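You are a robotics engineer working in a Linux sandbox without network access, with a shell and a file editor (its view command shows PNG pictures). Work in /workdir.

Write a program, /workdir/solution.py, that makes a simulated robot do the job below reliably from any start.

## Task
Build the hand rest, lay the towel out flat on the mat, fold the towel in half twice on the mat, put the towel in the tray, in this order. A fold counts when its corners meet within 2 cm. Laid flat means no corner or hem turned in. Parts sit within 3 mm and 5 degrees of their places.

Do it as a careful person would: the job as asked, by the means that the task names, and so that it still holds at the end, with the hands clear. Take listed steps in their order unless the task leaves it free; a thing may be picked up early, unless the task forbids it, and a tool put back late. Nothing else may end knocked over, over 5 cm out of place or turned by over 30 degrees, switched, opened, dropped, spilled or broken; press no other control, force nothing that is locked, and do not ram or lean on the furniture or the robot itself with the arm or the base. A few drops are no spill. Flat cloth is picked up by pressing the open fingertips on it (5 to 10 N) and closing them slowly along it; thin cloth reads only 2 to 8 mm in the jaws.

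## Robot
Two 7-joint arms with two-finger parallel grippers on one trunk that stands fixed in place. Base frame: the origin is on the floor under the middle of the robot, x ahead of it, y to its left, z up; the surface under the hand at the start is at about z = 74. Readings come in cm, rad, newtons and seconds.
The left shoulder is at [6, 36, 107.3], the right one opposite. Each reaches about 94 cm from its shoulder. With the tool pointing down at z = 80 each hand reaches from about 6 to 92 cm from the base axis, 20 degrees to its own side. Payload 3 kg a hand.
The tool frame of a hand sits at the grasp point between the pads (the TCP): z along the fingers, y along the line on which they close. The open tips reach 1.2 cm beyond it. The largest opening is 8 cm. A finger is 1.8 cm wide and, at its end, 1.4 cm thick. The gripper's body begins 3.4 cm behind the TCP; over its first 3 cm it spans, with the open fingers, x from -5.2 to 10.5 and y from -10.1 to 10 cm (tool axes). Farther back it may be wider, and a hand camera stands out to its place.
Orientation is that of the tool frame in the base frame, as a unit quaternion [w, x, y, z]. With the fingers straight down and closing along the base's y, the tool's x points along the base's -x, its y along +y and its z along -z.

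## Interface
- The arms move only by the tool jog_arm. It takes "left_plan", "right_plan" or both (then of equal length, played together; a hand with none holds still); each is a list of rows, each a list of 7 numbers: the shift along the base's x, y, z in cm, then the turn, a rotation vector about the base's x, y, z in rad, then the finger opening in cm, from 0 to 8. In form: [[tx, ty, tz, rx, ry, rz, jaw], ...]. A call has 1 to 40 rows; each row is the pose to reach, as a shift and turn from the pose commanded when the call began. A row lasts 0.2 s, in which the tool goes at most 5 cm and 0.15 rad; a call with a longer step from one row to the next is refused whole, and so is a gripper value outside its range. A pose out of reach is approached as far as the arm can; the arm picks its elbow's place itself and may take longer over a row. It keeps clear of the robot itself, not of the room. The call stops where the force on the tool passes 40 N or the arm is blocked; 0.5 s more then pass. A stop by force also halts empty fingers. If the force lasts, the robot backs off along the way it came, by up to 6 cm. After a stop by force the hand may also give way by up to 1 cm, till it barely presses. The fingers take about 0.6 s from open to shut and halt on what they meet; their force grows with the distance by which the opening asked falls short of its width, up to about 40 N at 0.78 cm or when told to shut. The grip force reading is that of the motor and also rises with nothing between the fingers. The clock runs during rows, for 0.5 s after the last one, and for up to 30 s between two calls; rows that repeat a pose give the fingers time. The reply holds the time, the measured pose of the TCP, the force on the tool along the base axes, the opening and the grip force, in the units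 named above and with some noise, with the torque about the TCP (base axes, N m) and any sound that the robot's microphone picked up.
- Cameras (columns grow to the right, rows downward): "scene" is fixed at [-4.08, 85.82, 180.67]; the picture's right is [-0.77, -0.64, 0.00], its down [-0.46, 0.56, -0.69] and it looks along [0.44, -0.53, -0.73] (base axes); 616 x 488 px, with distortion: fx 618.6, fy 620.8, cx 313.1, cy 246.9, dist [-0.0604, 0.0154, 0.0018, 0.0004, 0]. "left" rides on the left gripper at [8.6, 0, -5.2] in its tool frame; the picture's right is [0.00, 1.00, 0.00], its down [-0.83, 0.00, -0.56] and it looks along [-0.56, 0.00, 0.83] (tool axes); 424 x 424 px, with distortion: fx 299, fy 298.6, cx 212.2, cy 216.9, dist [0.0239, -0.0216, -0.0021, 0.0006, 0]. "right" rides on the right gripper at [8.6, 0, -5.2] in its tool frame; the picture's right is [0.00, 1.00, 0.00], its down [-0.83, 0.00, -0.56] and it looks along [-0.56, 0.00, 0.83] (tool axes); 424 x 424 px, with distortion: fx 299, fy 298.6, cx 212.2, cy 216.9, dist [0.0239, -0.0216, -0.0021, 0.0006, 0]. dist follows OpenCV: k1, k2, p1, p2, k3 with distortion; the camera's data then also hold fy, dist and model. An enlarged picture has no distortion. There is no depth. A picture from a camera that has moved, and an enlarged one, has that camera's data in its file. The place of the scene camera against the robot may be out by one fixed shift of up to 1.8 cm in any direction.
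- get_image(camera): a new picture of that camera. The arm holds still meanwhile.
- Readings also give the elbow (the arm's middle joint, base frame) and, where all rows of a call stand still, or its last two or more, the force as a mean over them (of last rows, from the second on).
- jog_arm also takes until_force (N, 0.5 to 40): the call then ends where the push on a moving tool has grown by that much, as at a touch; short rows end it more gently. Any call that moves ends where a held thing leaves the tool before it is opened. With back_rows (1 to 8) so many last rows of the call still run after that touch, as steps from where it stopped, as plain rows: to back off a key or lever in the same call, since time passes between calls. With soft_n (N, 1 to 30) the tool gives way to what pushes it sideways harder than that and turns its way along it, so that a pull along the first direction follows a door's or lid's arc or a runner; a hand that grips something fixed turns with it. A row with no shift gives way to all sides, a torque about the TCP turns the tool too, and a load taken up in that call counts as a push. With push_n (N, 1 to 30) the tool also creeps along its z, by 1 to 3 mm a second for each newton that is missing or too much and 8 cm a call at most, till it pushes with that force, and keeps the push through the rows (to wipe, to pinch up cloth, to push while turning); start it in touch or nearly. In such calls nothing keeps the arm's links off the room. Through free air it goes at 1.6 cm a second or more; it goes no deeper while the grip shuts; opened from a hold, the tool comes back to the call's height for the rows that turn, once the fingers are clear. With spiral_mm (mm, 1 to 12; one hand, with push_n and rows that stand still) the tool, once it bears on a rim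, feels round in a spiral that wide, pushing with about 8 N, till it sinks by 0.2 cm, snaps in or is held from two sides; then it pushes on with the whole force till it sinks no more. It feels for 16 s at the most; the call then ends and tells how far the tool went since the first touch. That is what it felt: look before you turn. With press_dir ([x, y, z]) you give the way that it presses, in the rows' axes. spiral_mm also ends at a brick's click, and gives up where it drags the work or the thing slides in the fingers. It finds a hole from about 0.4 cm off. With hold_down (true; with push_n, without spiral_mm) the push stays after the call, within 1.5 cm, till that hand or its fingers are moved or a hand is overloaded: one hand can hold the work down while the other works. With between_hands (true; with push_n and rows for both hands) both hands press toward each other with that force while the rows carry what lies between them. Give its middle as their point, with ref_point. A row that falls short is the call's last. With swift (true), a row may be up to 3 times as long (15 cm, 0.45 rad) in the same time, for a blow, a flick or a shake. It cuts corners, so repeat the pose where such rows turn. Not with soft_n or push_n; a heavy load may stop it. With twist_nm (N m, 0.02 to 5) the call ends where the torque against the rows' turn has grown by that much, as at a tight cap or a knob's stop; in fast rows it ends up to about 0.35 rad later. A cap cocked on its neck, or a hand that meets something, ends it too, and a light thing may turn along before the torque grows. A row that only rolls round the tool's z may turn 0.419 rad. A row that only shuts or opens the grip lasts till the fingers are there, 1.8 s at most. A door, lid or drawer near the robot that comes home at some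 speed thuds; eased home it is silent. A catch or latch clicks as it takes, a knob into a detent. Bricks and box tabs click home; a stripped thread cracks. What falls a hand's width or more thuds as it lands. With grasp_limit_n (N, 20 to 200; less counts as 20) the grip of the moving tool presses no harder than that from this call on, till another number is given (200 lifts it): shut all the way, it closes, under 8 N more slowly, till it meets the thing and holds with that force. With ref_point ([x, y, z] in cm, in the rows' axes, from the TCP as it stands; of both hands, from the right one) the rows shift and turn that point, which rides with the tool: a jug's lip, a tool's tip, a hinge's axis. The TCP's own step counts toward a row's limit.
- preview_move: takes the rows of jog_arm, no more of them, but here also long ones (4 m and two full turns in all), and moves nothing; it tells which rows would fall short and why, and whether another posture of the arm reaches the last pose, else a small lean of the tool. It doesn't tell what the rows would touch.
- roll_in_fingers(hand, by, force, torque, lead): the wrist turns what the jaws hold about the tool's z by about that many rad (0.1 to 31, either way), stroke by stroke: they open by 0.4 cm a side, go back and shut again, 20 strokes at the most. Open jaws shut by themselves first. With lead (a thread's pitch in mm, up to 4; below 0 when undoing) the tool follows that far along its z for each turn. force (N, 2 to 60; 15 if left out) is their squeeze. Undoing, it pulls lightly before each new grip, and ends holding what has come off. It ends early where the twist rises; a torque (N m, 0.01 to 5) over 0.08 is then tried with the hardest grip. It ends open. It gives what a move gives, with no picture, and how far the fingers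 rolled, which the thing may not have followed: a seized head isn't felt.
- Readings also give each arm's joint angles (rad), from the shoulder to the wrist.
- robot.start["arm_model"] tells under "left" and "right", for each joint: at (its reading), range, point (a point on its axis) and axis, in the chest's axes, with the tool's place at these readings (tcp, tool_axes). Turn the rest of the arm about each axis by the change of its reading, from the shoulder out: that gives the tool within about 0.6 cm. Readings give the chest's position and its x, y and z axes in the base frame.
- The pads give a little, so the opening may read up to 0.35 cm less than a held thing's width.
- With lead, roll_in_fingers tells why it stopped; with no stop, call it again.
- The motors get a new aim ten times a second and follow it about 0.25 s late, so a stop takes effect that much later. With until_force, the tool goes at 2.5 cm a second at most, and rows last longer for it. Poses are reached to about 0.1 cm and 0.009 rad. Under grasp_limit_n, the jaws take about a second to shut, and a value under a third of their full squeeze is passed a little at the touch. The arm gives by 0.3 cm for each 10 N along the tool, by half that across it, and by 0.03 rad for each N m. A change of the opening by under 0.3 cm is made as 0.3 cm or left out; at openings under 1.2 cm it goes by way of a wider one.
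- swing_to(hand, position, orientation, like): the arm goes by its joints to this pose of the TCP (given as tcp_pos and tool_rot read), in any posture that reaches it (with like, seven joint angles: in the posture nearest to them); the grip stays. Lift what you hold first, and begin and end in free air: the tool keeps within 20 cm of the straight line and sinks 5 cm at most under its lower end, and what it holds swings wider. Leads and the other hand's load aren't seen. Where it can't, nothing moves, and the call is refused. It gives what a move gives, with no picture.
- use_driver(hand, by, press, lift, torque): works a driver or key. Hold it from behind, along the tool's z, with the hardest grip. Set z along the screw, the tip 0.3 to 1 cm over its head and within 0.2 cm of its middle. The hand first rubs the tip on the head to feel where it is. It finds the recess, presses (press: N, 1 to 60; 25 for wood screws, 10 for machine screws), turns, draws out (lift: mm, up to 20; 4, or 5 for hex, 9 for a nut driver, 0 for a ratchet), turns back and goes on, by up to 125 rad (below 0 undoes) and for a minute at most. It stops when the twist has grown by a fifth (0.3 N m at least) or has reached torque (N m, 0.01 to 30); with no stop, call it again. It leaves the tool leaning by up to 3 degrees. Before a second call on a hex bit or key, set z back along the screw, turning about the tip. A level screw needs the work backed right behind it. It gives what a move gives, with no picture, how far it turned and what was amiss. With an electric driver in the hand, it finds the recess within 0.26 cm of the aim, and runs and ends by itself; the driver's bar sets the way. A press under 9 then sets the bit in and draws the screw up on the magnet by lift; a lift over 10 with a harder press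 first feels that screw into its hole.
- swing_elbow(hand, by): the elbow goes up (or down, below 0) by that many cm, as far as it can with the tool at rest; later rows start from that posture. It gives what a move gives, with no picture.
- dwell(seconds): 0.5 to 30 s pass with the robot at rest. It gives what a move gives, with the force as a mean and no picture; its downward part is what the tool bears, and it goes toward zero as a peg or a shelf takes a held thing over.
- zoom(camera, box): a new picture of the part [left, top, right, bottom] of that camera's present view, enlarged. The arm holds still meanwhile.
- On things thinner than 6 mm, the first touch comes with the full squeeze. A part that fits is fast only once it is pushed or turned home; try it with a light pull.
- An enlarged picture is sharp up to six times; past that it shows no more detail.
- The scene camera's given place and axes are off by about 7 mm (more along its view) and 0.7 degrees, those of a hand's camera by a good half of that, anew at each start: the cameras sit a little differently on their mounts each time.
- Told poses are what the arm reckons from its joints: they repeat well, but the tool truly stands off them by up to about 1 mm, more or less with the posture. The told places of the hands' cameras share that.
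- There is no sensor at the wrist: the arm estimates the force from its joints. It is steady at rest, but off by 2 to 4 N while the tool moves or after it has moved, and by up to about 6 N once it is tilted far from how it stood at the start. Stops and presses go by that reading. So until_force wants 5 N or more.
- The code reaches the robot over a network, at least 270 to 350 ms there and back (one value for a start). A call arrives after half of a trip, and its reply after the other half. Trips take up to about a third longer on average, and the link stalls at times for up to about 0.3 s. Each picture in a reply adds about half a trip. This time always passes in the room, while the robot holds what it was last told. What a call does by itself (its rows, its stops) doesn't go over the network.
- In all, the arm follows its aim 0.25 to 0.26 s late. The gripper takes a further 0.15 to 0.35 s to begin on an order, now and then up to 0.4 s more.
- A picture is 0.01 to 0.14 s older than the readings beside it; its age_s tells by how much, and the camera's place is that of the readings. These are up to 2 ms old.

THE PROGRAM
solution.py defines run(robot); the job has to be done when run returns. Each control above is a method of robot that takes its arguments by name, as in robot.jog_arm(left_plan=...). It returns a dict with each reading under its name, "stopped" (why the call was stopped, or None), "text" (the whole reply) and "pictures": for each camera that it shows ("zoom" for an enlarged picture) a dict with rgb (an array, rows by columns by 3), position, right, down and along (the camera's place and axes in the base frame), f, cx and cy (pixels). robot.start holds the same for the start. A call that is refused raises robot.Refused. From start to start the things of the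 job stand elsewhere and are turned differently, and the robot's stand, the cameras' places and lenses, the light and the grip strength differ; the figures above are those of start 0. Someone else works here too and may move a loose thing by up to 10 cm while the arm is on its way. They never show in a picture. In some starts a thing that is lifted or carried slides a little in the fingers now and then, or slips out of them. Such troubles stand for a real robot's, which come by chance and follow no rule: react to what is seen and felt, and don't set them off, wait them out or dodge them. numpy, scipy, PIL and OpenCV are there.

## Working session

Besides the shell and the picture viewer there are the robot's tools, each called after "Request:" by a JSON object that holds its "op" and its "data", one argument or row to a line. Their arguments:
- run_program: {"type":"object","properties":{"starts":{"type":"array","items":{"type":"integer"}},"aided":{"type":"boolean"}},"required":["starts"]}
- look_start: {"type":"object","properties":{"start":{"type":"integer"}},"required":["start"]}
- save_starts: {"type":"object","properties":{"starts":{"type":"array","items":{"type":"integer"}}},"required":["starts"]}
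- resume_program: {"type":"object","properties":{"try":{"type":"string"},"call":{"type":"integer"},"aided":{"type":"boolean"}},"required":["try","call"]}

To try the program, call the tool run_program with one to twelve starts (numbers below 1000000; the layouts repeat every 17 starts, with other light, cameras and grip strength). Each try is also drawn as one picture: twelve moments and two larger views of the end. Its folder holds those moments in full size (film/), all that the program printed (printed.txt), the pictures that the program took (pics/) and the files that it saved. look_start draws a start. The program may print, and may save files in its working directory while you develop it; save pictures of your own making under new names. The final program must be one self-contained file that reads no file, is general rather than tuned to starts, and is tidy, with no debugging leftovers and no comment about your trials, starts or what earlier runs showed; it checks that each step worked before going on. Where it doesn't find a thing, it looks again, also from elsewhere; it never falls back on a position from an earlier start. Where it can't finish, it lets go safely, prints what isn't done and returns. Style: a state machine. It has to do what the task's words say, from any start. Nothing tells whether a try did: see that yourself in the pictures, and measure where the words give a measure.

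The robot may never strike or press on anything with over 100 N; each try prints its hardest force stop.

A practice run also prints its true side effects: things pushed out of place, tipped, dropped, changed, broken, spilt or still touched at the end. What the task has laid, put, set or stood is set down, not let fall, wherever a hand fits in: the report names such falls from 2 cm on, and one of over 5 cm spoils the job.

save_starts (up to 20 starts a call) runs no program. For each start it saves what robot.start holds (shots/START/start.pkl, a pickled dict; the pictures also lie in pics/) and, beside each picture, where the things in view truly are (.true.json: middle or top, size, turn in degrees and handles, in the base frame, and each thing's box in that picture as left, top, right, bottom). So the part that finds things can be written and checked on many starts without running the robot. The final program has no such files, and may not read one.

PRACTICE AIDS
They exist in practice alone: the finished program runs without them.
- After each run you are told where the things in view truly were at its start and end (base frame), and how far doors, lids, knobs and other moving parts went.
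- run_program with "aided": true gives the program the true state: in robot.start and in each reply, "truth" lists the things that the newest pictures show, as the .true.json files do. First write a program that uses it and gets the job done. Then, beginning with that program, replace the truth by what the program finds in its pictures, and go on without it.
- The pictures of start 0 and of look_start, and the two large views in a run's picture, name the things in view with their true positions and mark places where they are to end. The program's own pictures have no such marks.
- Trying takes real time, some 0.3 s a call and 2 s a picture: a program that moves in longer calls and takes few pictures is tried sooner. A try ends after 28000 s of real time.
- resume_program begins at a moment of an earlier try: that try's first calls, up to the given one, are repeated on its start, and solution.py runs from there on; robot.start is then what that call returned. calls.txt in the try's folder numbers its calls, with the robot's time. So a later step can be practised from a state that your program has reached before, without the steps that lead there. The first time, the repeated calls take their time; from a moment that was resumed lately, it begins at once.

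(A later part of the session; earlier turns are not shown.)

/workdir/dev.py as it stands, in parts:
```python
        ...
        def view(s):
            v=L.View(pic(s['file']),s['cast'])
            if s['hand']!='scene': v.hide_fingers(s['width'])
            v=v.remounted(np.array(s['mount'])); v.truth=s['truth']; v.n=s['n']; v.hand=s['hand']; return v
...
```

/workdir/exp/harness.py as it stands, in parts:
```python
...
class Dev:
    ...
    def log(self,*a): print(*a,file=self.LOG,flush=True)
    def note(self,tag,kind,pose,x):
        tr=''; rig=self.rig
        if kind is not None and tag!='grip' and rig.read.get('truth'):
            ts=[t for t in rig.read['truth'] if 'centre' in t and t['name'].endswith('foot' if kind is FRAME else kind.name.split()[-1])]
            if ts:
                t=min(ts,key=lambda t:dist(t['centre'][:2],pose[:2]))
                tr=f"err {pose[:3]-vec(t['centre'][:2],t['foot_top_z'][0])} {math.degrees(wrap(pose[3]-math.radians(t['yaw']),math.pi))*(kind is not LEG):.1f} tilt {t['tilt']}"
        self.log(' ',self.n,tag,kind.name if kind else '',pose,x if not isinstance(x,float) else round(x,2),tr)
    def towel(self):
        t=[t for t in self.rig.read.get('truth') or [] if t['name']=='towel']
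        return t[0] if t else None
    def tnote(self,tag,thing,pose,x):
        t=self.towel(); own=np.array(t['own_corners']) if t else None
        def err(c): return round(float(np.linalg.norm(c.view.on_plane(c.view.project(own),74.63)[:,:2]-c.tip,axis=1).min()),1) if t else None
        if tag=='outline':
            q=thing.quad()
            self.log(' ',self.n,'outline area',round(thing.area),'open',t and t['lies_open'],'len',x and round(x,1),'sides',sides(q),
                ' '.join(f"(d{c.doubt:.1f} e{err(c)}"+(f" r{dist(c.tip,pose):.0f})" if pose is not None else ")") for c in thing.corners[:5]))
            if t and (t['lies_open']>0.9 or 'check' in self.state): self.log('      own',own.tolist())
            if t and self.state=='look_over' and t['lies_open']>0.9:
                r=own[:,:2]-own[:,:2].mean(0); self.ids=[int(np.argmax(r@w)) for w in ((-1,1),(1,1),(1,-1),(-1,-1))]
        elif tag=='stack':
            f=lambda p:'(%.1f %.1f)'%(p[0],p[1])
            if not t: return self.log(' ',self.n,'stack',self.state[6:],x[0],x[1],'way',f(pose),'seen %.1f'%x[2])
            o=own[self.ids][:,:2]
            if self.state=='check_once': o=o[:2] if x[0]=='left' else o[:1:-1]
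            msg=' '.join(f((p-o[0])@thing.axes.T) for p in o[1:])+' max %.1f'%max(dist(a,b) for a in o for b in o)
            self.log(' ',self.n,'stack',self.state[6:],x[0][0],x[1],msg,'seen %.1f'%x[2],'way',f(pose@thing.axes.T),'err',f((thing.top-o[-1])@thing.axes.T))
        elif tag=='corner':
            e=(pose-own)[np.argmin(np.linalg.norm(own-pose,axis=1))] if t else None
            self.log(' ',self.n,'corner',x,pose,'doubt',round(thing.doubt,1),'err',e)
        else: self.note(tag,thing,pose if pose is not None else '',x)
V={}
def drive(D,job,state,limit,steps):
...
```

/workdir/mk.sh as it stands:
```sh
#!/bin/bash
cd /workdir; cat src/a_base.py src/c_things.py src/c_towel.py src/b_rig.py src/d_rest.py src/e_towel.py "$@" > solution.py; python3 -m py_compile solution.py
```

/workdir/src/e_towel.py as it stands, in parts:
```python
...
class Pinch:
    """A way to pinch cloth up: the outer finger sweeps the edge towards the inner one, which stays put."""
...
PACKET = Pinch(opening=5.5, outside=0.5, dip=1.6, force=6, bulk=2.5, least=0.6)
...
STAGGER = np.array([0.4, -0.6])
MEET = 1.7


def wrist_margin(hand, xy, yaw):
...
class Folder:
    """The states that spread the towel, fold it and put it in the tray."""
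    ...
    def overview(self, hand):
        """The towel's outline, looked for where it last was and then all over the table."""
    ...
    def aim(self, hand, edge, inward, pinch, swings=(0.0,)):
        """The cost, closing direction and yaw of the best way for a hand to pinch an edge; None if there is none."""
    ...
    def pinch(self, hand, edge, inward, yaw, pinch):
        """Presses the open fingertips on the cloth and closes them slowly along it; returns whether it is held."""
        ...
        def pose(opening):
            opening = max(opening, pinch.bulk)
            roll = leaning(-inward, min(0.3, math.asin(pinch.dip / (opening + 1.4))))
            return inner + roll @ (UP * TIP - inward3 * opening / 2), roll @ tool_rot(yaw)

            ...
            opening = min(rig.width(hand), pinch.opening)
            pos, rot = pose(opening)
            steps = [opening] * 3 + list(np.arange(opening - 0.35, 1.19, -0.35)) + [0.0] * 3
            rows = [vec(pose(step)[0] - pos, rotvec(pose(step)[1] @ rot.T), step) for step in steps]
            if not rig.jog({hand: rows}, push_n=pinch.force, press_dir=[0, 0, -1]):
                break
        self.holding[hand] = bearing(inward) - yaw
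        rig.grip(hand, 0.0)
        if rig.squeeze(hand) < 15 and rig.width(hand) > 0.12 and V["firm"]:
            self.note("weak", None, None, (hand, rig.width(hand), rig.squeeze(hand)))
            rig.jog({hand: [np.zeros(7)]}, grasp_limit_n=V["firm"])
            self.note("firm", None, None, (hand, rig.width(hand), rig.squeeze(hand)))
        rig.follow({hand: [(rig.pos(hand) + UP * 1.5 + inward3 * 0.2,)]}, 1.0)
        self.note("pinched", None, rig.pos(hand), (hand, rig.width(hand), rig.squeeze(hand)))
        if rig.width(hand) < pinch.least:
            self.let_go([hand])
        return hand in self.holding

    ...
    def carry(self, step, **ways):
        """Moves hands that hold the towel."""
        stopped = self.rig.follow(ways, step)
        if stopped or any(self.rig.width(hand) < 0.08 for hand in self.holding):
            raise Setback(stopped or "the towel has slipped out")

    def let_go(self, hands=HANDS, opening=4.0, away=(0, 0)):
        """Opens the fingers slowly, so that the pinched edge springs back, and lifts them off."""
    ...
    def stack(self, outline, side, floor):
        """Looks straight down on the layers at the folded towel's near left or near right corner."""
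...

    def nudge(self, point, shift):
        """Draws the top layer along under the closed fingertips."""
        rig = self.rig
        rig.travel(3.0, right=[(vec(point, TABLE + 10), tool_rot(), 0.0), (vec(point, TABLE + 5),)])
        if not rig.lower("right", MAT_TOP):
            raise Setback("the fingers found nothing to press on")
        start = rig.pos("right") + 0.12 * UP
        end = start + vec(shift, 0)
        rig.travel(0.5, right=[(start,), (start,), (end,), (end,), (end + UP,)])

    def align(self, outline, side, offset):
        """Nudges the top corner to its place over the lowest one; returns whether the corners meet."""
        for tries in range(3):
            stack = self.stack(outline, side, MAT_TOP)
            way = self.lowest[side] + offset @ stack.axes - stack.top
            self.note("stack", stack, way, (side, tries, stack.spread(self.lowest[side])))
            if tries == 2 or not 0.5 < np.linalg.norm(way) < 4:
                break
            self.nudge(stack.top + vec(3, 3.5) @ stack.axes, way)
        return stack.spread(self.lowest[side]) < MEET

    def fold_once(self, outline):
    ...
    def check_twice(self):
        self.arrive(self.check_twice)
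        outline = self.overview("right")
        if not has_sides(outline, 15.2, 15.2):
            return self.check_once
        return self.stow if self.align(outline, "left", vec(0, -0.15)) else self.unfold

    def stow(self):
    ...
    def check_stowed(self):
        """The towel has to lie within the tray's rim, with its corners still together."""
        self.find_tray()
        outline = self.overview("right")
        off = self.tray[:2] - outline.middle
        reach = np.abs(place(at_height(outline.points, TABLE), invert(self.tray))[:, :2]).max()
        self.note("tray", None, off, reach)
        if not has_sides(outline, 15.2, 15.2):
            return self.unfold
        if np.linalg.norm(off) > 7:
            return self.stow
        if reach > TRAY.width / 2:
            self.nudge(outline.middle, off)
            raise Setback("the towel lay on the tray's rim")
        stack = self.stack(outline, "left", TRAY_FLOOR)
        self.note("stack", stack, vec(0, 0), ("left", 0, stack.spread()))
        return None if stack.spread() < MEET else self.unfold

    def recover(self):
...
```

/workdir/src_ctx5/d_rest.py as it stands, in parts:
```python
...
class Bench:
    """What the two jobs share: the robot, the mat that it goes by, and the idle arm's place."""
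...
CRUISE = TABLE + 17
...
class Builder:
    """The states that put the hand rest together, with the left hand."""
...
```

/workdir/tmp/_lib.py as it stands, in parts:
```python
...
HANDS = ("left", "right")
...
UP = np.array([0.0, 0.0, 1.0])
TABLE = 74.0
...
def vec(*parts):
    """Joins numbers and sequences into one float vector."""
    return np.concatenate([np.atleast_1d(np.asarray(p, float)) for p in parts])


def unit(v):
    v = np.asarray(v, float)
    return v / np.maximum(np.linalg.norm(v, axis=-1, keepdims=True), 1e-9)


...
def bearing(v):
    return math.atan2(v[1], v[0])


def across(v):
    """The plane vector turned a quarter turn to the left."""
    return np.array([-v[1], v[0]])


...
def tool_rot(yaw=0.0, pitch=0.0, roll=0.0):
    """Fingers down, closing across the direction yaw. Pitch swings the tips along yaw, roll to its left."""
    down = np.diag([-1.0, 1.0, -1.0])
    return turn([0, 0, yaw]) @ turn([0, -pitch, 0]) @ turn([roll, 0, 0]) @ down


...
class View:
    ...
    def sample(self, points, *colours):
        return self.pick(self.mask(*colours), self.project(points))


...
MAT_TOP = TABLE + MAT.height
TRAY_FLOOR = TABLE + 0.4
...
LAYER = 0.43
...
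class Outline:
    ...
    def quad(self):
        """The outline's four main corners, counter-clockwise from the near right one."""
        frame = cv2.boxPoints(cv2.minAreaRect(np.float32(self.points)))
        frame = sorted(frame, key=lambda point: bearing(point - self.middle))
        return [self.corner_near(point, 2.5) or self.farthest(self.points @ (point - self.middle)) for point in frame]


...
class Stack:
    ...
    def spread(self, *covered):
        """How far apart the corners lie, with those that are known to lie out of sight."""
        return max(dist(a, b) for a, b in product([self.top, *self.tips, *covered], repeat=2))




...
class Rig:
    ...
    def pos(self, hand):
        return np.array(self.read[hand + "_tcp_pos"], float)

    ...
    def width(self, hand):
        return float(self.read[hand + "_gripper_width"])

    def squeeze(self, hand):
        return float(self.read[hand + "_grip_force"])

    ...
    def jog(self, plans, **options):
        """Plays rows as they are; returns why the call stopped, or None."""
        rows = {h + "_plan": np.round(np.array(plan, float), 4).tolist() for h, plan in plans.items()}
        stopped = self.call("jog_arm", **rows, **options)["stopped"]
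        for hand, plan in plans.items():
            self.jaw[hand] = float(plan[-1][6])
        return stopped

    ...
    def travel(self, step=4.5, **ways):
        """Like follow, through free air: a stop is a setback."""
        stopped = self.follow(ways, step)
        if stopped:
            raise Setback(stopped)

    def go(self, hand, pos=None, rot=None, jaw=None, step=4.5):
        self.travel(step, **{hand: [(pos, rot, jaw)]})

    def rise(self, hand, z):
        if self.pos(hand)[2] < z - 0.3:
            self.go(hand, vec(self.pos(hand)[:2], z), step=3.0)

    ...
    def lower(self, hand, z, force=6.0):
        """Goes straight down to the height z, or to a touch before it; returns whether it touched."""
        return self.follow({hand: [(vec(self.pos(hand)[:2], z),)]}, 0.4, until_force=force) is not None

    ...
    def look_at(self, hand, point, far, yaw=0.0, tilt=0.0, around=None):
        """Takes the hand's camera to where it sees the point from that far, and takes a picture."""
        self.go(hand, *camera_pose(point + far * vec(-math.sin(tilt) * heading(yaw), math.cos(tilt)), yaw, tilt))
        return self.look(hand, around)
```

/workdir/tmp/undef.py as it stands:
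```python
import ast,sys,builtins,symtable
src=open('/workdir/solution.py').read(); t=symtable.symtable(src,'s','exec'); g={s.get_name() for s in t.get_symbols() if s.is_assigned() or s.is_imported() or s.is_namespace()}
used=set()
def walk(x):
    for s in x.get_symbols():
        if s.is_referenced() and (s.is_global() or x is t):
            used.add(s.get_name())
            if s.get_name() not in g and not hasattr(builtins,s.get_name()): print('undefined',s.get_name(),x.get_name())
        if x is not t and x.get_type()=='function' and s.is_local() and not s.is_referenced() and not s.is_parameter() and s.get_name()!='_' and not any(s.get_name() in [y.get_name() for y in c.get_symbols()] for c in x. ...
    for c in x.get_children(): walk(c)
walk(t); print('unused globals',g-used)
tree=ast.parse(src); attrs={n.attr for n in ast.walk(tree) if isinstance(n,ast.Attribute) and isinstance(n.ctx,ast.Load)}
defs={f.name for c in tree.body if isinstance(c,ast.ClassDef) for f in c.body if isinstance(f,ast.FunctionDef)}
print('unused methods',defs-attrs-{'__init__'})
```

```bash
cd /workdir && grep -E "pinched|weak|firm" runs/044_start0/log.txt | cut -c1-90; for r in runs/044_start*; do echo -n "${r##*_start}: "; grep -E " grip " $r/log.txt | head -1 | cut -c1-60 | tr '\n' ' '; grep pinched $r/log.txt | awk '{gsub(/\)/,"",$NF); if($NF>m)m=$NF} END{print m}'; done; grep -B3 -A3 "SETBACK" runs/044_start1/log.txt runs/044_start3/log.txt | cut -c1-170 | sed 's/runs.044_//; s/.log.txt//'
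```

```text
VAR {'firm': 35}
  217 pinched  [ 74.95 -31.28  77.05] ('right', 0.67, 18.1) 
  237 weak   ('left', 0.55, 7.9) 
  238 firm   ('left', 0.38, 36.7) 
  239 pinched  [50.69  8.76 76.9 ] ('left', 0.38, 36.9) 
  249 weak   ('right', 0.46, 11.9) 
  250 firm   ('right', 0.36, 40.2) 
  251 pinched  [59.74 -4.65 76.82] ('right', 0.36, 39.9) 
  265 pinched  [56.39  9.41 77.36] ('left', 0.0, 17.8) 
  274 pinched  [58.65  9.38 76.82] ('left', 0.26, 34.0) 
  290 pinched  [64.47 20.58 76.64] ('left', 0.41, 36.8) 
  295 pinched  [64.61 -3.48 76.79] ('right', 0.29, 40.3) 
  323 pinched  [44.68 -3.17 77.31] ('right', 0.94, 36.8) 
  347 pinched  [44.82 12.41 77.6 ] ('right', 1.68, 28.5) 
0:   33 grip cradle [0. 0. 0.] 5.54  40.3
1:   33 grip cradle [0. 0. 0.] 5.59  9.6
13:   34 grip cradle [0. 0. 0.] 5.6  8.2
14:   33 grip cushion [0. 0. 0.] 4.35  8.1
2:   33 grip cushion [0. 0. 0.] 4.37  7.8
3:   31 grip cushion [0. 0. 0.] 4.38  9.8
4:   34 grip cradle [0. 0. 0.] 5.58  4.4
5:   31 grip cradle [0. 0. 0.] 5.59  8.4
6:   34 grip cradle [0. 0. 0.] 5.6  9.7
7:   53 grip cradle [0. 0. 0.] 5.6  8.9
8:   33 grip cushion [0. 0. 0.] 4.33  9.7
9:   31 grip cradle [0. 0. 0.] 5.59  8.1
start1-lay_out 280 600.2 q3 2.484 0.571
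start1-   STOP 282 stopped in row 9 (right hand): the held thing left the tool; the commanded pose is now the measured one
start1-  282 hang  [-1.   10.81 12.68  0.44  0.  ] True 
start1:SETBACK 283 the towel has slipped out
start1-recover 283 613.7 q3 2.337 0.452
start1-look_over 288 631.6 q3 0.005 -0.166
start1-  292 outline area 394 open 0.45 len  sides [35.39  7.08 34.31  1.39] (d0.7 e0.2) (d1.1 e0.3) (d1.4 e7.5) (d1.8 e5.7) (d2.1 e1.1)
--
start1-  300 pinched  [55.8  -1.07 76.76] ('right', 0.34, 10.3) 
start1-trail 300 653.2 q3 0.005 0.414
start1-   STOP 301 stopped in row 16 (right hand): the held thing left the tool; the commanded pose is now the measured one
start1:SETBACK 301 stopped in row 16 (right hand): the held thing left the tool; the commanded pose is now the measured one
start1-recover 301 657.3 q3 0.005 0.613
start1-look_over 303 664.5 q3 0.005 -0.187
start1-  307 outline area 224 open 0.25 len  sides [ 0.   25.44  2.86 24.83] (d1.6 e8.3) (d2.3 e1.0) (d2.5 e1.5) (d2.7 e5.5)
--
start3-  213 pinched  [ 67.85 -15.88  76.6 ] ('right', 0.42, 3.8) 
start3-trail 213 429.1 q3 -0.019 -0.054
start3-   STOP 214 stopped in row 18 (right hand): the held thing left the tool; the commanded pose is now the measured one
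start3:SETBACK 214 stopped in row 18 (right hand): the held thing left the tool; the commanded pose is now the measured one
start3-recover 214 433.5 q3 -0.019 0.136
start3-look_over 216 439.9 q3 -0.021 -0.187
start3-  220 outline area 236 open 0.27 len  sides [ 2.75 25.94  6.46 27.86] (d1.5 e0.2) (d1.8 e0.2) (d1.8 e3.9) (d3.4 e2.9) (d5.3 e6.6)
```

```bash
cd /workdir && cp -r src src_ctx6 && python3 - <<'E'
import re
p='src/e_towel.py'; s=open(p).read()
s=s.replace('''        if rig.squeeze(hand) < 15 and rig.width(hand) > 0.12 and V["firm"]:
            self.note("weak", None, None, (hand, rig.width(hand), rig.squeeze(hand)))
            rig.jog({hand: [np.zeros(7)]}, grasp_limit_n=V["firm"])
            self.note("firm", None, None, (hand, rig.width(hand), rig.squeeze(hand)))
''','''        if rig.squeeze(hand) < 15 and rig.width(hand) > 0.12:
            self.note("weak", None, None, (hand, rig.width(hand), rig.squeeze(hand)))
            for limit in V["firm"]:
                rig.jog({hand: [np.zeros(7)]}, grasp_limit_n=limit)
                self.note("firm", None, None, (hand, rig.width(hand), rig.squeeze(hand)))
''')
s=s.replace("min(0.3, math.asin(pinch.dip / (opening + 1.4)))","min(V.get('roll', 0.3), math.asin(pinch.dip / (opening + 1.4)))")
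s=s.replace('''    def nudge(self, point, shift):''','''    def piled(self, stack, floor):
        """How high the corners are piled, seen from the side of the fold. A hem rolled up inside adds to it."""
        foot = vec(stack.top + 0.8 * stack.axes[0], floor)
        view = self.rig.look_at("right", foot + 2 * UP, 26, bearing(-stack.axes[1]), 0.85)
        height = 0.1 * np.nansum(view.sample(foot + np.arange(0, 7, 0.1)[:, None] * UP, "purple"))
        self.note("piled", None, floor, height)
        return height

    def nudge(self, point, shift):''')
s=s.replace('''        """Nudges the top corner to its place over the lowest one; returns whether the corners meet."""''','''        """Nudges the top corner to its place over the lowest one; returns the stack if its corners meet."""''')
s=s.replace('''        return stack.spread(self.lowest[side]) < MEET
''','''        return stack if stack.spread(self.lowest[side]) < MEET else None
''')
s=s.replace('''        return self.stow if self.align(outline, "left", vec(0, -0.15)) else self.unfold
''','''        stack = self.align(outline, "left", vec(0, -0.15))
        return self.stow if stack and self.piled(stack, MAT_TOP) < PILE else self.unfold
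''')
s=s.replace("return None if stack.spread() < MEET else self.unfold","return None if stack.spread() < MEET and self.piled(stack, TRAY_FLOOR) < PILE else self.unfold")
s=s.replace("MEET = 1.7\n","MEET = 1.7\nPILE = 3.9\n")
open(p,'w').write(s)
p='exp/harness.py'; s=open(p).read()
s=s.replace("        elif tag=='corner':","        elif tag=='piled': self.log(' ',self.n,'piled %.1f'%x,t and 'true %.1f'%(own[:,2].max()-pose))\n        elif tag=='corner':")
open(p,'w').write(s)
E
cat > exp/t_stow.py <<'E'
PV=dict(A=(5.5,0.5,1.6,6,2.5,0.3),B=(7.0,0.5,1.6,6,2.5,0.3),C=(4.3,0.5,1.6,6,2.5,0.3),D=(5.5,0.5,2.1,6,1.8,0.38),E=(5.5,0.5,1.6,10,2.5,0.3),F=(7.0,0.5,2.1,9,1.8,0.38))
class Trial(Folder):
    cycles=0
    def rel(s):
        D=s.D; t=D.towel(); C=np.array(t['own_corners'])[D.ids]
        c=np.array(t['corners'])[:,:2]; m=c.mean(0); q=np.array(sorted(c,key=lambda p:bearing(p-m)))
        a=unit(q[1]-q[0]+q[2]-q[3]+across(q[1]-q[2])+across(q[0]-q[3])); s.A=np.array([a,-across(a)]); s.C=C
        return np.c_[(C[1:,:2]-C[0,:2])@s.A.T,C[1:,2]-C[0,2]]
    def stow(s):
        global PACKET
        rig,hand=s.rig,'right'; f=lambda R:' '.join('(%.1f %.1f)'%tuple(p[:2]) for p in R)
        order=s.rng.permutation(list(PV))
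        for name in order[:4]:
            near,far=(c.tip for c in s.overview(hand).quad()[:2]); r=s.rel()
            if np.linalg.norm(r[2,:2]-(0,0.3))>0.6:
                s.nudge(s.C[3,:2]+vec(3,3.5)@s.A,(vec(0,0.15)-r[2,:2])@s.A); rig.rise(hand,CRUISE); rig.go(hand,jaw=8.0)
                near,far=(c.tip for c in s.overview(hand).quad()[:2]); r=s.rel()
            P=Pinch(*PV[name][:5],0.6); aim=s.aim(hand,(near+far)/2,across(unit(far-near)),P)
            if aim is None or near[1]<s.bench.mat[1]-9: break
            _,inward,yaw=aim; V['roll']=PV[name][5]
            ok=s.pinch(hand,vec((near+far)/2,MAT_TOP+4*LAYER),inward,yaw,P); V['roll']=0.3; w=rig.width(hand),rig.squeeze(hand)
            if ok:
                p=rig.pos(hand); e=vec((near+far)/2,0)
                s.carry(1.5,right=[(vec(p[:2],MAT_TOP+6),tool_rot(yaw)),(vec(e[:2]+inward*0.8,MAT_TOP+6),),(vec(e[:2],MAT_TOP+3.2),)])
                s.let_go(HANDS,4.5)
            s.overview(hand); q=s.rel(); s.D.log('TRIAL',name,w,'d',f(q-r),'from',f(r),'dz %.1f'%(q-r)[2,2])
        name=order[4]; PACKET=Pinch(*PV[name][:5],0.6); V['roll']=PV[name][5]
        s.overview(hand); s.before=s.rel(); s.name=name
        if np.linalg.norm(s.before[2,:2]-(0,0.3))>0.6:
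            s.nudge(s.C[3,:2]+vec(3,3.5)@s.A,(vec(0,0.15)-s.before[2,:2])@s.A); rig.rise(hand,CRUISE); rig.go(hand,jaw=8.0); s.overview(hand); s.before=s.rel()
        try: return Folder.stow(s)
        finally: V['roll']=0.3
    def pinch_edge(s,hand,*a):
        Folder.pinch_edge(s,hand,*a); s.w=s.rig.width(hand),s.rig.squeeze(hand)
    def check_stowed(s):
        f=lambda R:' '.join('(%.1f %.1f)'%tuple(p[:2]) for p in R)
        nxt=Folder.check_stowed(s); q=s.rel(); s.D.log('TRIAL','stow'+s.name,s.w,'d',f(q-s.before),'from',f(s.before),'dz %.1f'%(q-s.before)[2,2])
        if nxt is None or nxt==s.unfold:
            rig=s.rig; p=s.C[3,:2]+vec(1.2,1.2)@s.A
            rig.rise('right',CRUISE); rig.travel(3.0,right=[(vec(p,TABLE+10),tool_rot(),0.0),(vec(p,TABLE+6),)]); rig.lower('right',MAT_TOP,8); rig.go('right',rig.pos('right')+4*UP,step=0.5)
            rig.rise('right',CRUISE); rig.go('right',jaw=8.0); s.overview('right'); r=s.rel(); s.D.log('PAT',q[:,2],r[:,2],f(r-q))
            s.cycles+=1
            return s.unfold if s.cycles<2 else None
        return nxt
def run(robot):
    bench=Bench(robot); rig=bench.rig; D=Dev(rig); b=Builder(bench); b.note=D.note
    k=int(abs(robot.start['left_tcp_pos'][0])*100)
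    V.update(firm=((20,),(20,200))[k%2]); D.log('VAR',V)
    drive(D,b,b.begin,6,40)
    f=Trial(bench); f.note=D.tnote; f.D=D; f.rng=np.random.default_rng(k)
    drive(D,f,f.begin,10,70)
    f.recover()
    drive(D,b,b.survey,b.setbacks+3,10)
E
./mk.sh exp/harness.py exp/t_stow.py && python3 tmp/undef.py | tail -5
```

```text
unused local floor stow
unused local shift recover
unused local r tnote
unused globals {'run'}
unused methods set()
```

Request:
{"op": "run_program", "data": {
  "starts": [17,18,19,20,21,22,27,28,29,32,33,31],
  "aided": true
}}

```text
start 17: the program ran to its end; ended at 1548 s after 672 calls; force stops 2, the hardest at 40 N; side effects: none; picture: runs/045_start17/film.png
truly, at the start (base frame, cm): hand rest foot middle [67.7, 39.2, 75.4], turned 112.0 degrees; hand rest leg middle [37.1, 35.9, 77.1], turned -129.0 degrees; hand rest leg middle [49.1, 50.5, 77.1], turned -24.0 degrees; hand rest cradle middle [46.1, 36.1, 75.3], turned 99.0 degrees; hand rest cushion middle [55.4, 37.7, 75.5], turned -90.0 degrees; towel middle [73.8, -25.1, 76.2], its own corners [[65.0, -31.0, 74.7], [72.4, -21.8, 74.3], [71.6, -10.2, 75.7], [85.7, -30.1, 74.8]], 34% lying open; mat top [53.5, 7.4, 74.2], turned 90.0 degrees; tray top [45.8, -25.0, 74.4], turned -93.0 degrees; tray middle [45.8, -25.0, 75.1], turned -93.0 degrees; hand rest leaflet middle [90.6, 13.4, 87.3], turned -85.0 degrees
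truly, at the end (base frame, cm): hand rest foot middle [62.1, 45.7, 75.4], turned 19.0 degrees; hand rest cradle middle [62.0, 45.8, 81.7], turned 19.0 degrees; hand rest cushion middle [62.0, 45.7, 83.7], turned -161.0 degrees; towel middle [46.0, -25.7, 75.7], its own corners [[40.1, -17.4, 74.7], [40.8, -17.3, 75.3], [40.0, -17.7, 76.1], [40.1, -18.4, 76.7]], 26% lying open; mat top [53.5, 7.4, 74.2], turned 90.0 degrees; tray top [45.8, -25.0, 74.4], turned -93.0 degrees

start 18: the program ran to its end; ended at 1757 s after 790 calls; force stops 4, the hardest at 40 N; side effects: none; picture: runs/045_start18/film.png
truly, at the start (base frame, cm): hand rest foot middle [64.4, 28.5, 75.4], turned -90.0 degrees; hand rest leg middle [37.5, 34.6, 77.1], turned 75.0 degrees; hand rest leg middle [37.3, 18.7, 77.1], turned -68.0 degrees; hand rest cradle middle [47.0, 28.7, 75.3], turned -93.0 degrees; hand rest cushion middle [55.8, 29.7, 75.5], turned -85.0 degrees; towel middle [77.6, -28.7, 76.1], its own corners [[70.6, -37.5, 76.2], [75.8, -26.9, 74.2], [70.7, -23.8, 74.8], [82.7, -33.2, 77.6]], 27% lying open; mat top [53.5, -2.6, 74.2], turned 90.0 degrees; tray top [46.6, -34.2, 74.4], turned -91.0 degrees; tray middle [46.6, -34.2, 75.1], turned -91.0 degrees; hand rest leaflet middle [85.3, 11.0, 87.3], turned -76.0 degrees
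truly, at the end (base frame, cm): hand rest foot middle [62.3, 35.3, 75.4], turned -162.0 degrees; hand rest leg middle [68.8, 37.5, 78.5], turned 4.0 degrees; hand rest leg middle [55.9, 33.1, 78.5], turned -136.0 degrees; hand rest cradle middle [62.3, 35.3, 81.7], turned -161.0 degrees; hand rest cushion middle [62.2, 35.2, 83.7], turned -161.0 degrees; towel middle [46.6, -34.8, 75.6], its own corners [[40.7, -26.7, 75.9], [40.6, -27.8, 76.6], [40.4, -26.9, 75.0], [40.9, -26.7, 75.4]], 25% lying open; mat top [53.5, -2.6, 74.2], turned 90.0 degrees; tray top [46.7, -34.2, 74.4], turned -91.0 degrees; tray middle [46.7, -34.2, 75.1], turned -91.0 degrees

start 19: the program ran to its end; ended at 1847 s after 795 calls; force stops 4, the hardest at 40 N; side effects: none; picture: runs/045_start19/film.png
truly, at the start (base frame, cm): hand rest foot middle [59.9, 25.1, 75.4], turned -85.0 degrees; hand rest leg middle [29.7, 30.1, 77.1], turned -113.0 degrees; hand rest leg middle [32.2, 13.2, 77.1], turned -89.0 degrees; hand rest cradle middle [39.5, 26.4, 75.3], turned 110.0 degrees; hand rest cushion middle [51.1, 25.9, 75.5], turned -90.0 degrees; towel middle [69.6, -41.5, 76.1], its own corners [[63.6, -51.1, 77.2], [67.3, -39.6, 74.3], [63.7, -37.3, 74.5], [76.0, -46.3, 77.4]], 27% lying open; mat top [48.5, -7.6, 74.2], turned 90.0 degrees; tray top [41.7, -38.3, 74.4], turned -96.0 degrees; hand rest leaflet middle [79.3, 1.2, 87.3], turned -86.0 degrees; tray middle [41.7, -38.3, 75.1], turned -96.0 degrees
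truly, at the end (base frame, cm): hand rest foot middle [57.5, 30.4, 75.4], turned -161.0 degrees; hand rest leg middle [63.9, 32.6, 78.5], turned 174.0 degrees; hand rest leg middle [51.1, 28.1, 78.5], turned -162.0 degrees; hand rest cradle middle [57.5, 30.3, 81.7], turned 20.0 degrees; hand rest cushion middle [57.6, 30.3, 83.7], turned -160.0 degrees; towel middle [41.9, -38.3, 75.7], its own corners [[35.7, -30.3, 75.8], [36.3, -30.2, 75.1], [35.9, -30.5, 74.7], [35.4, -31.0, 76.3]], 26% lying open; mat top [48.5, -7.6, 74.2], turned 90.0 degrees; tray top [41.7, -38.3, 74.4], turned -96.0 degrees; tray middle [41.7, -38.3, 75.1], turned -96.0 degrees

start 20: the program ran to its end; ended at 2067 s after 898 calls; force stops 3, the hardest at 40 N; side effects: none; picture: runs/045_start20/film.png
truly, at the start (base frame, cm): hand rest foot middle [66.9, 39.7, 75.4], turned 82.0 degrees; hand rest leg middle [38.3, 39.9, 77.1], turned -93.0 degrees; hand rest leg middle [36.8, 35.5, 77.1], turned -175.0 degrees; hand rest cradle middle [45.3, 37.9, 75.3], turned -96.0 degrees; hand rest cushion middle [56.2, 36.3, 75.5], turned -92.0 degrees; towel middle [66.9, -26.7, 76.4], its own corners [[60.0, -35.3, 74.3], [61.4, -26.7, 75.2], [66.8, -13.1, 74.9], [80.4, -32.9, 74.3]], 36% lying open; mat top [53.5, 7.4, 74.2], turned 90.0 degrees; tray top [50.4, -22.8, 74.4], turned -89.0 degrees; tray middle [50.4, -22.8, 75.1], turned -89.0 degrees
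truly, at the end (base frame, cm): hand rest foot middle [62.5, 45.2, 75.4], turned 18.0 degrees; hand rest leg middle [68.9, 47.3, 78.5], turned 163.0 degrees; hand rest leg middle [56.0, 43.1, 78.5], turned 121.0 degrees; hand rest cradle middle [62.5, 45.2, 81.7], turned -161.0 degrees; hand rest cushion middle [62.4, 45.2, 83.7], turned -161.0 degrees; towel middle [50.2, -22.2, 75.6], its own corners [[42.9, -15.2, 74.7], [42.9, -16.7, 76.4], [43.3, -15.3, 75.9], [43.3, -14.5, 75.3]], 27% lying open; mat top [53.5, 7.4, 74.2], turned 90.0 degrees; tray top [50.4, -22.8, 74.4], turned -89.0 degrees

start 21: the program ran to its end; ended at 1714 s after 735 calls; force stops 1, the hardest at 40 N; side effects: none; picture: runs/045_start21/film.png
truly, at the start (base frame, cm): hand rest foot middle [71.9, 32.4, 75.5], turned 71.0 degrees; hand rest leg middle [38.8, 27.4, 77.1], turned -44.0 degrees; hand rest leg middle [36.8, 38.9, 77.1], turned 43.0 degrees; hand rest cradle middle [46.2, 37.3, 75.3], turned -87.0 degrees; hand rest cushion middle [57.7, 40.3, 75.5], turned -70.0 degrees; towel middle [68.0, -17.7, 76.0], its own corners [[58.9, -26.4, 75.1], [66.2, -15.4, 74.3], [60.0, -7.9, 74.7], [83.4, -20.2, 74.3]], 35% lying open; mat top [53.5, 7.4, 74.2], turned 90.0 degrees; tray top [45.4, -25.1, 74.4], turned -88.0 degrees; tray middle [45.4, -25.1, 75.1], turned -88.0 degrees; hand rest leaflet middle [91.1, 22.6, 87.3], turned -91.0 degrees
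truly, at the end (base frame, cm): hand rest foot middle [62.9, 44.7, 75.4], turned 15.0 degrees; hand rest leg middle [69.5, 46.4, 78.5], turned -105.0 degrees; hand rest leg middle [56.3, 43.0, 78.5], turned -13.0 degrees; hand rest cradle middle [63.0, 44.6, 81.7], turned -166.0 degrees; hand rest cushion middle [63.0, 44.6, 83.7], turned -166.0 degrees; towel middle [45.2, -24.9, 75.7], its own corners [[38.2, -17.7, 76.1], [38.5, -18.2, 75.5], [38.5, -16.5, 74.8], [38.3, -19.1, 77.0]], 26% lying open; mat top [53.5, 7.4, 74.2], turned 90.0 degrees; tray top [45.4, -25.1, 74.4], turned -88.0 degrees
truly, parts that move: light switch rocker turns from -7 (shut) to 7 (open) degrees: 7 at the start, 7 to 7 on the way, 7 at the end

start 22: the program ran to its end; ended at 1745 s after 735 calls; force stops 2, the hardest at 40 N; side effects: none; picture: runs/045_start22/film.png
truly, at the start (base frame, cm): hand rest foot middle [64.3, 38.1, 75.4], turned 89.0 degrees; hand rest leg middle [40.8, 46.3, 77.1], turned -41.0 degrees; hand rest leg middle [34.9, 48.2, 77.1], turned 3.0 degrees; hand rest cradle middle [44.1, 31.7, 75.4], turned 111.0 degrees; hand rest cushion middle [55.1, 40.6, 75.5], turned -87.0 degrees; towel middle [74.0, -23.3, 75.8], its own corners [[65.6, -32.3, 77.4], [71.8, -21.5, 74.2], [67.5, -9.2, 74.6], [88.3, -25.0, 74.6]], 40% lying open; mat top [53.5, 7.4, 74.2], turned 90.0 degrees; tray top [49.7, -24.4, 74.4], turned -94.0 degrees; tray middle [49.7, -24.4, 75.1], turned -94.0 degrees; hand rest leaflet middle [85.8, 17.6, 87.3], turned -87.0 degrees
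truly, at the end (base frame, cm): hand rest foot middle [62.5, 45.3, 75.4], turned 19.0 degrees; hand rest leg middle [56.1, 43.1, 78.5], turned -109.0 degrees; hand rest leg middle [69.0, 47.5, 78.5], turned -63.0 degrees; hand rest cradle middle [62.5, 45.4, 81.7], turned 19.0 degrees; hand rest cushion middle [62.6, 45.4, 83.7], turned -161.0 degrees; towel middle [49.7, -26.7, 75.7], its own corners [[43.2, -19.4, 74.7], [43.2, -19.6, 76.3], [43.4, -18.8, 75.7], [43.7, -19.1, 75.1]], 26% lying open; mat top [53.5, 7.4, 74.2], turned 90.0 degrees; tray top [49.7, -24.4, 74.4], turned -94.0 degrees
truly, parts that move: light switch rocker turns from -7 (shut) to 7 (open) degrees: 7 at the start, 7 to 7 on the way, 7 at the end

start 27: the program ran to its end; ended at 1846 s after 773 calls; force stops 3, the hardest at 40 N; side effects: none; picture: runs/045_start27/film.png
truly, at the start (base frame, cm): hand rest foot middle [67.3, 39.7, 75.4], turned -73.0 degrees; hand rest leg middle [41.8, 46.3, 77.1], turned 5.0 degrees; hand rest leg middle [38.9, 28.4, 77.1], turned -50.0 degrees; hand rest cradle middle [48.0, 38.9, 75.3], turned -91.0 degrees; hand rest cushion middle [55.8, 40.1, 75.5], turned -97.0 degrees; towel middle [74.1, -24.8, 76.0], its own corners [[63.8, -29.8, 75.4], [73.2, -22.5, 74.3], [68.9, -19.1, 74.5], [77.4, -32.3, 77.0]], 27% lying open; mat top [53.5, 7.4, 74.2], turned 90.0 degrees; tray top [48.3, -23.5, 74.4], turned -89.0 degrees; tray middle [48.3, -23.5, 75.1], turned -89.0 degrees; hand rest leaflet middle [88.2, 24.9, 87.3], turned -81.0 degrees
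truly, at the end (base frame, cm): hand rest foot middle [62.5, 45.3, 75.4], turned -160.0 degrees; hand rest cradle middle [62.6, 45.4, 81.7], turned -160.0 degrees; hand rest cushion middle [62.6, 45.4, 83.7], turned -161.0 degrees; towel middle [48.0, -22.7, 75.7], its own corners [[41.1, -15.8, 75.3], [41.0, -15.8, 74.7], [40.5, -16.7, 77.1], [40.5, -15.5, 75.7]], 25% lying open; mat top [53.5, 7.4, 74.2], turned 90.0 degrees; tray top [48.3, -23.5, 74.4], turned -89.0 degrees
truly, parts that move: light switch rocker turns from -7 (shut) to 7 (open) degrees: 7 at the start, 7 to 7 on the way, 7 at the end; door lever turns from 0 (shut) to 40 (open) degrees: -0 at the start, -0 to -0 on the way, -0 at the end

start 28: the program ran to its end; ended at 1648 s after 732 calls; force stops 2, the hardest at 40 N; side effects: none; picture: runs/045_start28/film.png
truly, at the start (base frame, cm): hand rest foot middle [67.3, 19.7, 75.5], turned -72.0 degrees; hand rest leg middle [64.0, 37.8, 77.1], turned 37.0 degrees; hand rest leg middle [38.4, 20.8, 77.1], turned 20.0 degrees; hand rest cradle middle [46.2, 27.9, 75.3], turned -89.0 degrees; hand rest cushion middle [53.2, 28.0, 75.5], turned -88.0 degrees; towel middle [70.5, -35.3, 76.2], its own corners [[66.9, -44.3, 74.3], [71.1, -31.7, 74.3], [63.2, -32.6, 75.6], [84.1, -31.7, 74.3]], 30% lying open; mat top [53.5, -2.6, 74.2], turned 90.0 degrees; tray top [46.5, -34.5, 74.4], turned -94.0 degrees; tray middle [46.5, -34.5, 75.1], turned -94.0 degrees; hand rest leaflet middle [90.9, 15.0, 87.3], turned -87.0 degrees
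truly, at the end (base frame, cm): hand rest foot middle [62.2, 35.4, 75.4], turned -163.0 degrees; hand rest leg middle [55.7, 33.3, 78.5], turned -51.0 degrees; hand rest leg middle [68.6, 37.4, 78.5], turned -70.0 degrees; hand rest cradle middle [62.1, 35.4, 81.7], turned -162.0 degrees; hand rest cushion middle [62.1, 35.4, 83.7], turned -162.0 degrees; towel middle [46.3, -33.2, 75.6], its own corners [[39.6, -25.5, 76.0], [40.0, -25.8, 75.4], [39.3, -26.3, 74.7], [39.4, -26.7, 76.5]], 26% lying open; mat top [53.5, -2.6, 74.2], turned 90.0 degrees; tray top [46.5, -34.5, 74.4], turned -94.0 degrees; tray middle [46.5, -34.5, 75.1], turned -94.0 degrees
truly, parts that move: light switch rocker turns from -7 (shut) to 7 (open) degrees: 7 at the start, 7 to 7 on the way, 7 at the end

start 29: the program ran to its end; ended at 1641 s after 720 calls; force stops 4, the hardest at 40 N; side effects: none; picture: runs/045_start29/film.png
truly, at the start (base frame, cm): hand rest foot middle [65.4, 28.1, 75.4], turned -69.0 degrees; hand rest leg middle [36.9, 27.8, 77.1], turned -88.0 degrees; hand rest leg middle [39.8, 37.0, 77.1], turned -105.0 degrees; hand rest cradle middle [45.8, 29.1, 75.3], turned -89.0 degrees; hand rest cushion middle [53.2, 26.1, 75.5], turned 88.0 degrees; towel middle [77.5, -33.3, 76.3], its own corners [[72.1, -42.0, 74.3], [80.5, -30.4, 74.3], [68.9, -24.7, 74.3], [90.0, -36.3, 74.3]], 31% lying open; mat top [53.5, -2.6, 74.2], turned 90.0 degrees; tray top [45.2, -33.8, 74.4], turned -92.0 degrees; tray middle [45.2, -33.8, 75.1], turned -92.0 degrees; hand rest leaflet middle [91.1, 5.4, 87.3], turned -93.0 degrees
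truly, at the end (base frame, cm): hand rest foot middle [62.6, 35.4, 75.4], turned -162.0 degrees; hand rest leg middle [69.1, 37.5, 78.5], turned 180.0 degrees; hand rest leg middle [56.1, 33.3, 78.5], turned 163.0 degrees; hand rest cradle middle [62.7, 35.4, 81.7], turned -162.0 degrees; hand rest cushion middle [62.7, 35.4, 83.7], turned 18.0 degrees; towel middle [45.1, -33.6, 75.6], its own corners [[38.6, -26.4, 75.3], [38.4, -26.4, 74.7], [37.9, -27.2, 76.7], [38.1, -26.0, 75.7]], 26% lying open; mat top [53.5, -2.6, 74.2], turned 90.0 degrees; tray top [45.2, -33.8, 74.4], turned -92.0 degrees; tray middle [45.2, -33.8, 75.1], turned -92.0 degrees
truly, parts that move: light switch rocker turns from -7 (shut) to 7 (open) degrees: 7 at the start, 7 to 7 on the way, 7 at the end

start 32: the program ran to its end; ended at 1821 s after 790 calls; force stops 3, the hardest at 40 N; side effects: none; picture: runs/045_start32/film.png
truly, at the start (base frame, cm): hand rest foot middle [67.9, 23.3, 75.4], turned 106.0 degrees; hand rest leg middle [38.9, 15.8, 77.1], turned -156.0 degrees; hand rest leg middle [36.8, 31.6, 77.1], turned 30.0 degrees; hand rest cradle middle [46.2, 23.4, 75.3], turned -90.0 degrees; hand rest cushion middle [55.6, 25.2, 75.5], turned -96.0 degrees; towel middle [76.0, -32.6, 76.0], its own corners [[67.4, -39.6, 74.7], [75.1, -30.2, 74.2], [70.7, -27.9, 76.7], [87.9, -38.5, 74.6]], 32% lying open; mat top [53.5, -7.6, 74.2], turned 90.0 degrees; tray top [48.1, -38.3, 74.4], turned -95.0 degrees; tray middle [48.1, -38.3, 75.1], turned -95.0 degrees; hand rest leaflet middle [92.1, 9.2, 87.3], turned -91.0 degrees
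truly, at the end (base frame, cm): hand rest foot middle [62.3, 30.4, 75.4], turned 18.0 degrees; hand rest leg middle [55.8, 28.3, 78.5], turned 118.0 degrees; hand rest leg middle [68.8, 32.4, 78.5], turned -57.0 degrees; hand rest cradle middle [62.3, 30.4, 81.7], turned -162.0 degrees; hand rest cushion middle [62.2, 30.5, 83.7], turned -162.0 degrees; towel middle [47.9, -39.6, 75.7], its own corners [[42.0, -31.9, 75.2], [41.3, -31.5, 75.6], [41.2, -32.6, 76.5], [41.5, -32.3, 74.7]], 26% lying open; mat top [53.5, -7.6, 74.2], turned 90.0 degrees; tray top [48.1, -38.3, 74.4], turned -95.0 degrees; tray middle [48.1, -38.3, 75.1], turned -95.0 degrees

start 33: the program ran to its end; ended at 1744 s after 750 calls; force stops 4, the hardest at 40 N; side effects: none; picture: runs/045_start33/film.png
truly, at the start (base frame, cm): hand rest foot middle [64.5, 29.4, 75.4], turned -96.0 degrees; hand rest leg middle [38.1, 37.1, 77.1], turned 139.0 degrees; hand rest leg middle [37.5, 21.2, 77.1], turned -6.0 degrees; hand rest cradle middle [46.2, 27.9, 75.3], turned -89.0 degrees; hand rest cushion middle [53.8, 30.1, 75.5], turned -89.0 degrees; towel middle [72.3, -34.1, 75.9], its own corners [[63.5, -42.5, 75.8], [69.9, -32.1, 74.3], [64.6, -22.2, 75.2], [88.2, -36.8, 74.5]], 40% lying open; mat top [53.5, -2.6, 74.2], turned 90.0 degrees; tray top [46.3, -34.0, 74.4], turned -91.0 degrees; tray middle [46.3, -34.0, 75.1], turned -91.0 degrees; hand rest leaflet middle [85.2, 18.4, 87.3], turned -95.0 degrees; light switch rocker middle [103.3, 25.0, 119.3], turned to 7.0 degrees (shut -7.0, open 7.0)
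truly, at the end (base frame, cm): hand rest foot middle [62.3, 35.4, 75.4], turned -162.0 degrees; hand rest leg middle [68.8, 37.5, 78.5], turned 74.0 degrees; hand rest leg middle [55.9, 33.3, 78.5], turned -72.0 degrees; hand rest cradle middle [62.3, 35.4, 81.7], turned -162.0 degrees; hand rest cushion middle [62.3, 35.4, 83.7], turned -162.0 degrees; towel middle [46.2, -33.4, 75.7], its own corners [[40.1, -26.4, 75.3], [40.0, -24.9, 74.7], [39.2, -27.2, 76.7], [39.6, -26.2, 75.8]], 26% lying open; mat top [53.5, -2.6, 74.2], turned 90.0 degrees; tray top [46.3, -34.0, 74.4], turned -91.0 degrees; tray middle [46.3, -34.0, 75.1], turned -91.0 degrees
truly, parts that move: light switch rocker turns from -7 (shut) to 7 (open) degrees: 7 at the start, 7 to 7 on the way, 7 at the end

start 31: the program ran to its end; ended at 1527 s after 687 calls; force stops 0; side effects: none; picture: runs/045_start31/film.png
truly, at the start (base frame, cm): hand rest foot middle [65.0, 38.8, 75.4], turned -96.0 degrees; hand rest leg middle [38.2, 41.3, 77.1], turned 100.0 degrees; hand rest cradle middle [45.7, 39.0, 75.3], turned -91.0 degrees; hand rest cushion middle [54.7, 38.5, 75.5], turned -83.0 degrees; towel middle [73.6, -16.5, 76.3], its own corners [[68.1, -25.5, 74.3], [74.7, -14.6, 74.3], [67.5, -2.7, 76.5], [87.3, -14.3, 74.3]], 35% lying open; mat top [53.5, 7.4, 74.2], turned 90.0 degrees; tray top [50.5, -24.0, 74.4], turned -90.0 degrees; tray middle [50.5, -24.0, 75.1], turned -90.0 degrees; hand rest leaflet middle [88.5, 19.6, 87.3], turned -77.0 degrees
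truly, at the end (base frame, cm): hand rest foot middle [62.6, 45.4, 75.4], turned -162.0 degrees; hand rest leg middle [56.2, 43.2, 78.5], turned 175.0 degrees; hand rest leg middle [69.1, 47.5, 78.5], turned 37.0 degrees; hand rest cradle middle [62.6, 45.4, 81.7], turned -161.0 degrees; hand rest cushion middle [62.5, 45.4, 83.7], turned -161.0 degrees; towel middle [50.5, -24.5, 75.8], its own corners [[43.6, -17.6, 75.8], [43.4, -18.5, 76.9], [43.4, -16.8, 74.7], [43.4, -18.3, 75.3]], 25% lying open; mat top [53.5, 7.4, 74.2], turned 90.0 degrees; tray top [50.5, -24.0, 74.4], turned -90.0 degrees
truly, parts that move: light switch rocker turns from -7 (shut) to 7 (open) degrees: 7 at the start, 7 to 7 on the way, 7 at the end
```

```bash
cd /workdir; grep -h "^TRIAL" runs/045_*/log.txt | sort -k2,2 -k3,3 | awk '{print $2,$3,$4,$6,$7,$8,$9,$10,$11, "<", $14,$16,$18,$20}' | tr -d ',()' | cut -c1-80 > tmp/tr.txt; python3 - <<'E'
import collections,numpy as np
d=collections.defaultdict(list)
for l in open('/workdir/tmp/tr.txt'):
    p=l.split(); d[p[0]].append([float(x) for x in p[1:9]])
for k,v in d.items():
    v=np.array(v); print(k,len(v),' '.join('%.2f:%.1f/%.1f/%.1f'%(r[0],r[3],r[5],r[7]) for r in v))
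E
grep -h "^PAT" runs/045_*/log.txt | head -8; grep -h piled runs/045_*/log.txt | awk '{printf "%s/%s ",$3,$5}'
```

```text
A 9 1.19:0.1/0.0/0.2 1.26:1.6/1.9/1.9 1.26:0.1/0.1/0.2 1.44:0.4/0.4/0.8 1.49:-0.0/-0.2/0.7 1.54:0.2/0.2/0.4 1.79:0.0/0.2/0.3 1.82:0.1/0.2/0.2 1.86:0.1/-0.0/0.7
B 12 1.22:0.4/0.7/1.0 1.23:1.9/2.2/2.8 1.23:0.3/0.2/0.8 1.23:0.1/0.1/0.3 1.29:0.0/-0.0/0.8 1.30:0.2/0.2/0.2 1.32:0.1/0.1/0.3 1.36:0.1/0.1/0.5 1.37:-0.1/-0.2/0.1 1.39:0.1/0.1/0.5 1.39:0.1/0.1/0.3 1.78:0.1/0.1/0.4
C 14 0.80:0.2/0.2/-0.0 0.83:0.3/0.4/0.5 0.95:0.1/0.3/0.8 0.95:0.2/0.4/0.8 0.96:0.3/0.4/0.4 0.99:0.4/0.5/0.7 1.17:0.4/0.6/0.5 1.29:0.2/0.4/0.7 1.36:-0.0/-0.0/0.3 1.42:0.3/0.4/0.5 1.48:0.1/0.1/0.3 1.54:0.0/0.1/0.4 1.54:0.1/0.1/0.4 1.74:-0.0/-0.0/0.2
D 9 0.90:-0.1/-0.0/0.1 1.06:0.1/0.8/0.9 1.08:0.7/0.7/1.1 1.12:0.0/-0.1/0.7 1.23:0.4/0.7/0.9 1.25:1.5/1.5/1.6 1.40:0.0/-0.0/0.2 1.46:0.1/0.2/0.2 1.54:0.2/0.2/0.8
E 10 0.99:1.2/1.2/1.2 0.99:0.7/0.8/1.5 1.05:0.7/1.0/1.2 1.06:0.3/0.7/1.0 1.09:0.8/0.8/1.4 1.13:0.2/0.2/0.2 1.38:0.1/-0.0/0.3 1.49:0.0/0.1/0.2 1.54:-0.1/0.2/0.4 1.60:0.2/0.3/0.7
F 14 0.96:1.0/1.0/0.9 0.99:0.2/0.1/0.1 1.01:0.1/0.1/0.5 1.13:0.8/1.1/1.5 1.14:1.0/1.1/1.8 1.21:-0.0/-0.0/0.9 1.26:1.3/1.3/1.3 1.36:0.1/0.2/0.6 1.37:0.1/1.0/1.5 1.38:0.0/-0.1/0.8 1.46:-0.0/-0.0/0.2 1.54:0.1/0.1/0.3 1.55:0.1/0.1/0.6 1.66:0.1/0.1/0.9
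stowA 2 1.01:0.2/0.5/0.6 1.20:0.8/0.6/0.7
stowB 5 1.16:1.4/1.3/2.1 1.39:0.1/-0.2/-0.4 1.40:0.2/-0.2/-0.1 1.43:0.5/0.3/0.5 1.45:0.1/-0.5/0.4
stowC 3 0.82:0.2/0.3/-0.2 0.94:0.1/0.1/0.3 1.01:0.1/0.3/0.1
stowD 7 1.06:1.8/1.7/1.4 1.09:1.1/1.1/1.2 1.17:1.9/1.4/1.8 1.18:1.1/1.0/0.9 1.19:2.2/2.2/2.3 1.43:0.8/0.6/0.3 1.46:0.2/0.1/0.2
stowE 4 1.10:0.3/0.9/0.9 1.12:0.2/0.1/0.4 1.18:1.1/1.0/0.9 1.32:-0.1/-0.1/0.2
stowF 3 1.23:1.5/1.7/1.8 1.44:-0.2/-0.4/-0.4 1.65:0.4/0.0/0.4
PAT [0.6 1.  2.5] [0.6 1.  2.4] (0.0 0.1) (0.1 0.0) (-0.1 0.0)
PAT [0.7 1.4 2. ] [0.6 1.4 2. ] (-0.0 -0.0) (0.0 0.0) (-0.1 -0.1)
PAT [0.6 1.2 2.1] [0.6 1.1 2. ] (0.0 0.0) (0.0 0.1) (-0.1 0.0)
PAT [0.4 1.  1.6] [0.4 0.9 1.6] (0.1 -0.0) (0.1 -0.1) (-0.0 -0.1)
PAT [0.8 1.3 2.5] [0.8 1.3 2.5] (-0.0 -0.0) (0.1 -0.1) (-0.0 -0.1)
PAT [0.5 1.2 1.7] [0.4 1.1 1.6] (0.1 -0.0) (-0.0 -0.1) (-0.0 -0.1)
PAT [0.7 1.4 2.6] [0.6 1.3 2.6] (0.0 0.1) (0.1 0.0) (0.0 0.0)
PAT [0.7 1.2 1.7] [0.6 1.2 1.7] (-0.0 0.1) (-0.1 -0.0) (-0.1 -0.0)
2.8/2.8 2.6/2.8 3.0/2.4 2.7/2.3 2.4/2.5 2.7/2.4 2.6/2.2 2.7/2.2 3.0/3.0 2.8/2.8 2.6/2.1 2.5/2.0 2.8/2.9 2.4/1.9 2.5/2.5 2.5/2.7 2.6/3.0 2.8/3.0 2.3/1.9 2.5/1.9 2.4/2.5 2.8/2.3 2.8/2.8 3.0/3.0 3.0/3.0 2.8/2.7 2.8/2.1 3.2/2.1 2.3/2.0 2.6/2.5 3.0/2.3 2.8/3.0 2.8/2.5 2.7/2.5 2.3/2.4 2.8/2.5 2.6/2.4 2.6/2.2 2.5/2.5 2.9/2.4 2.7/2.5 
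```

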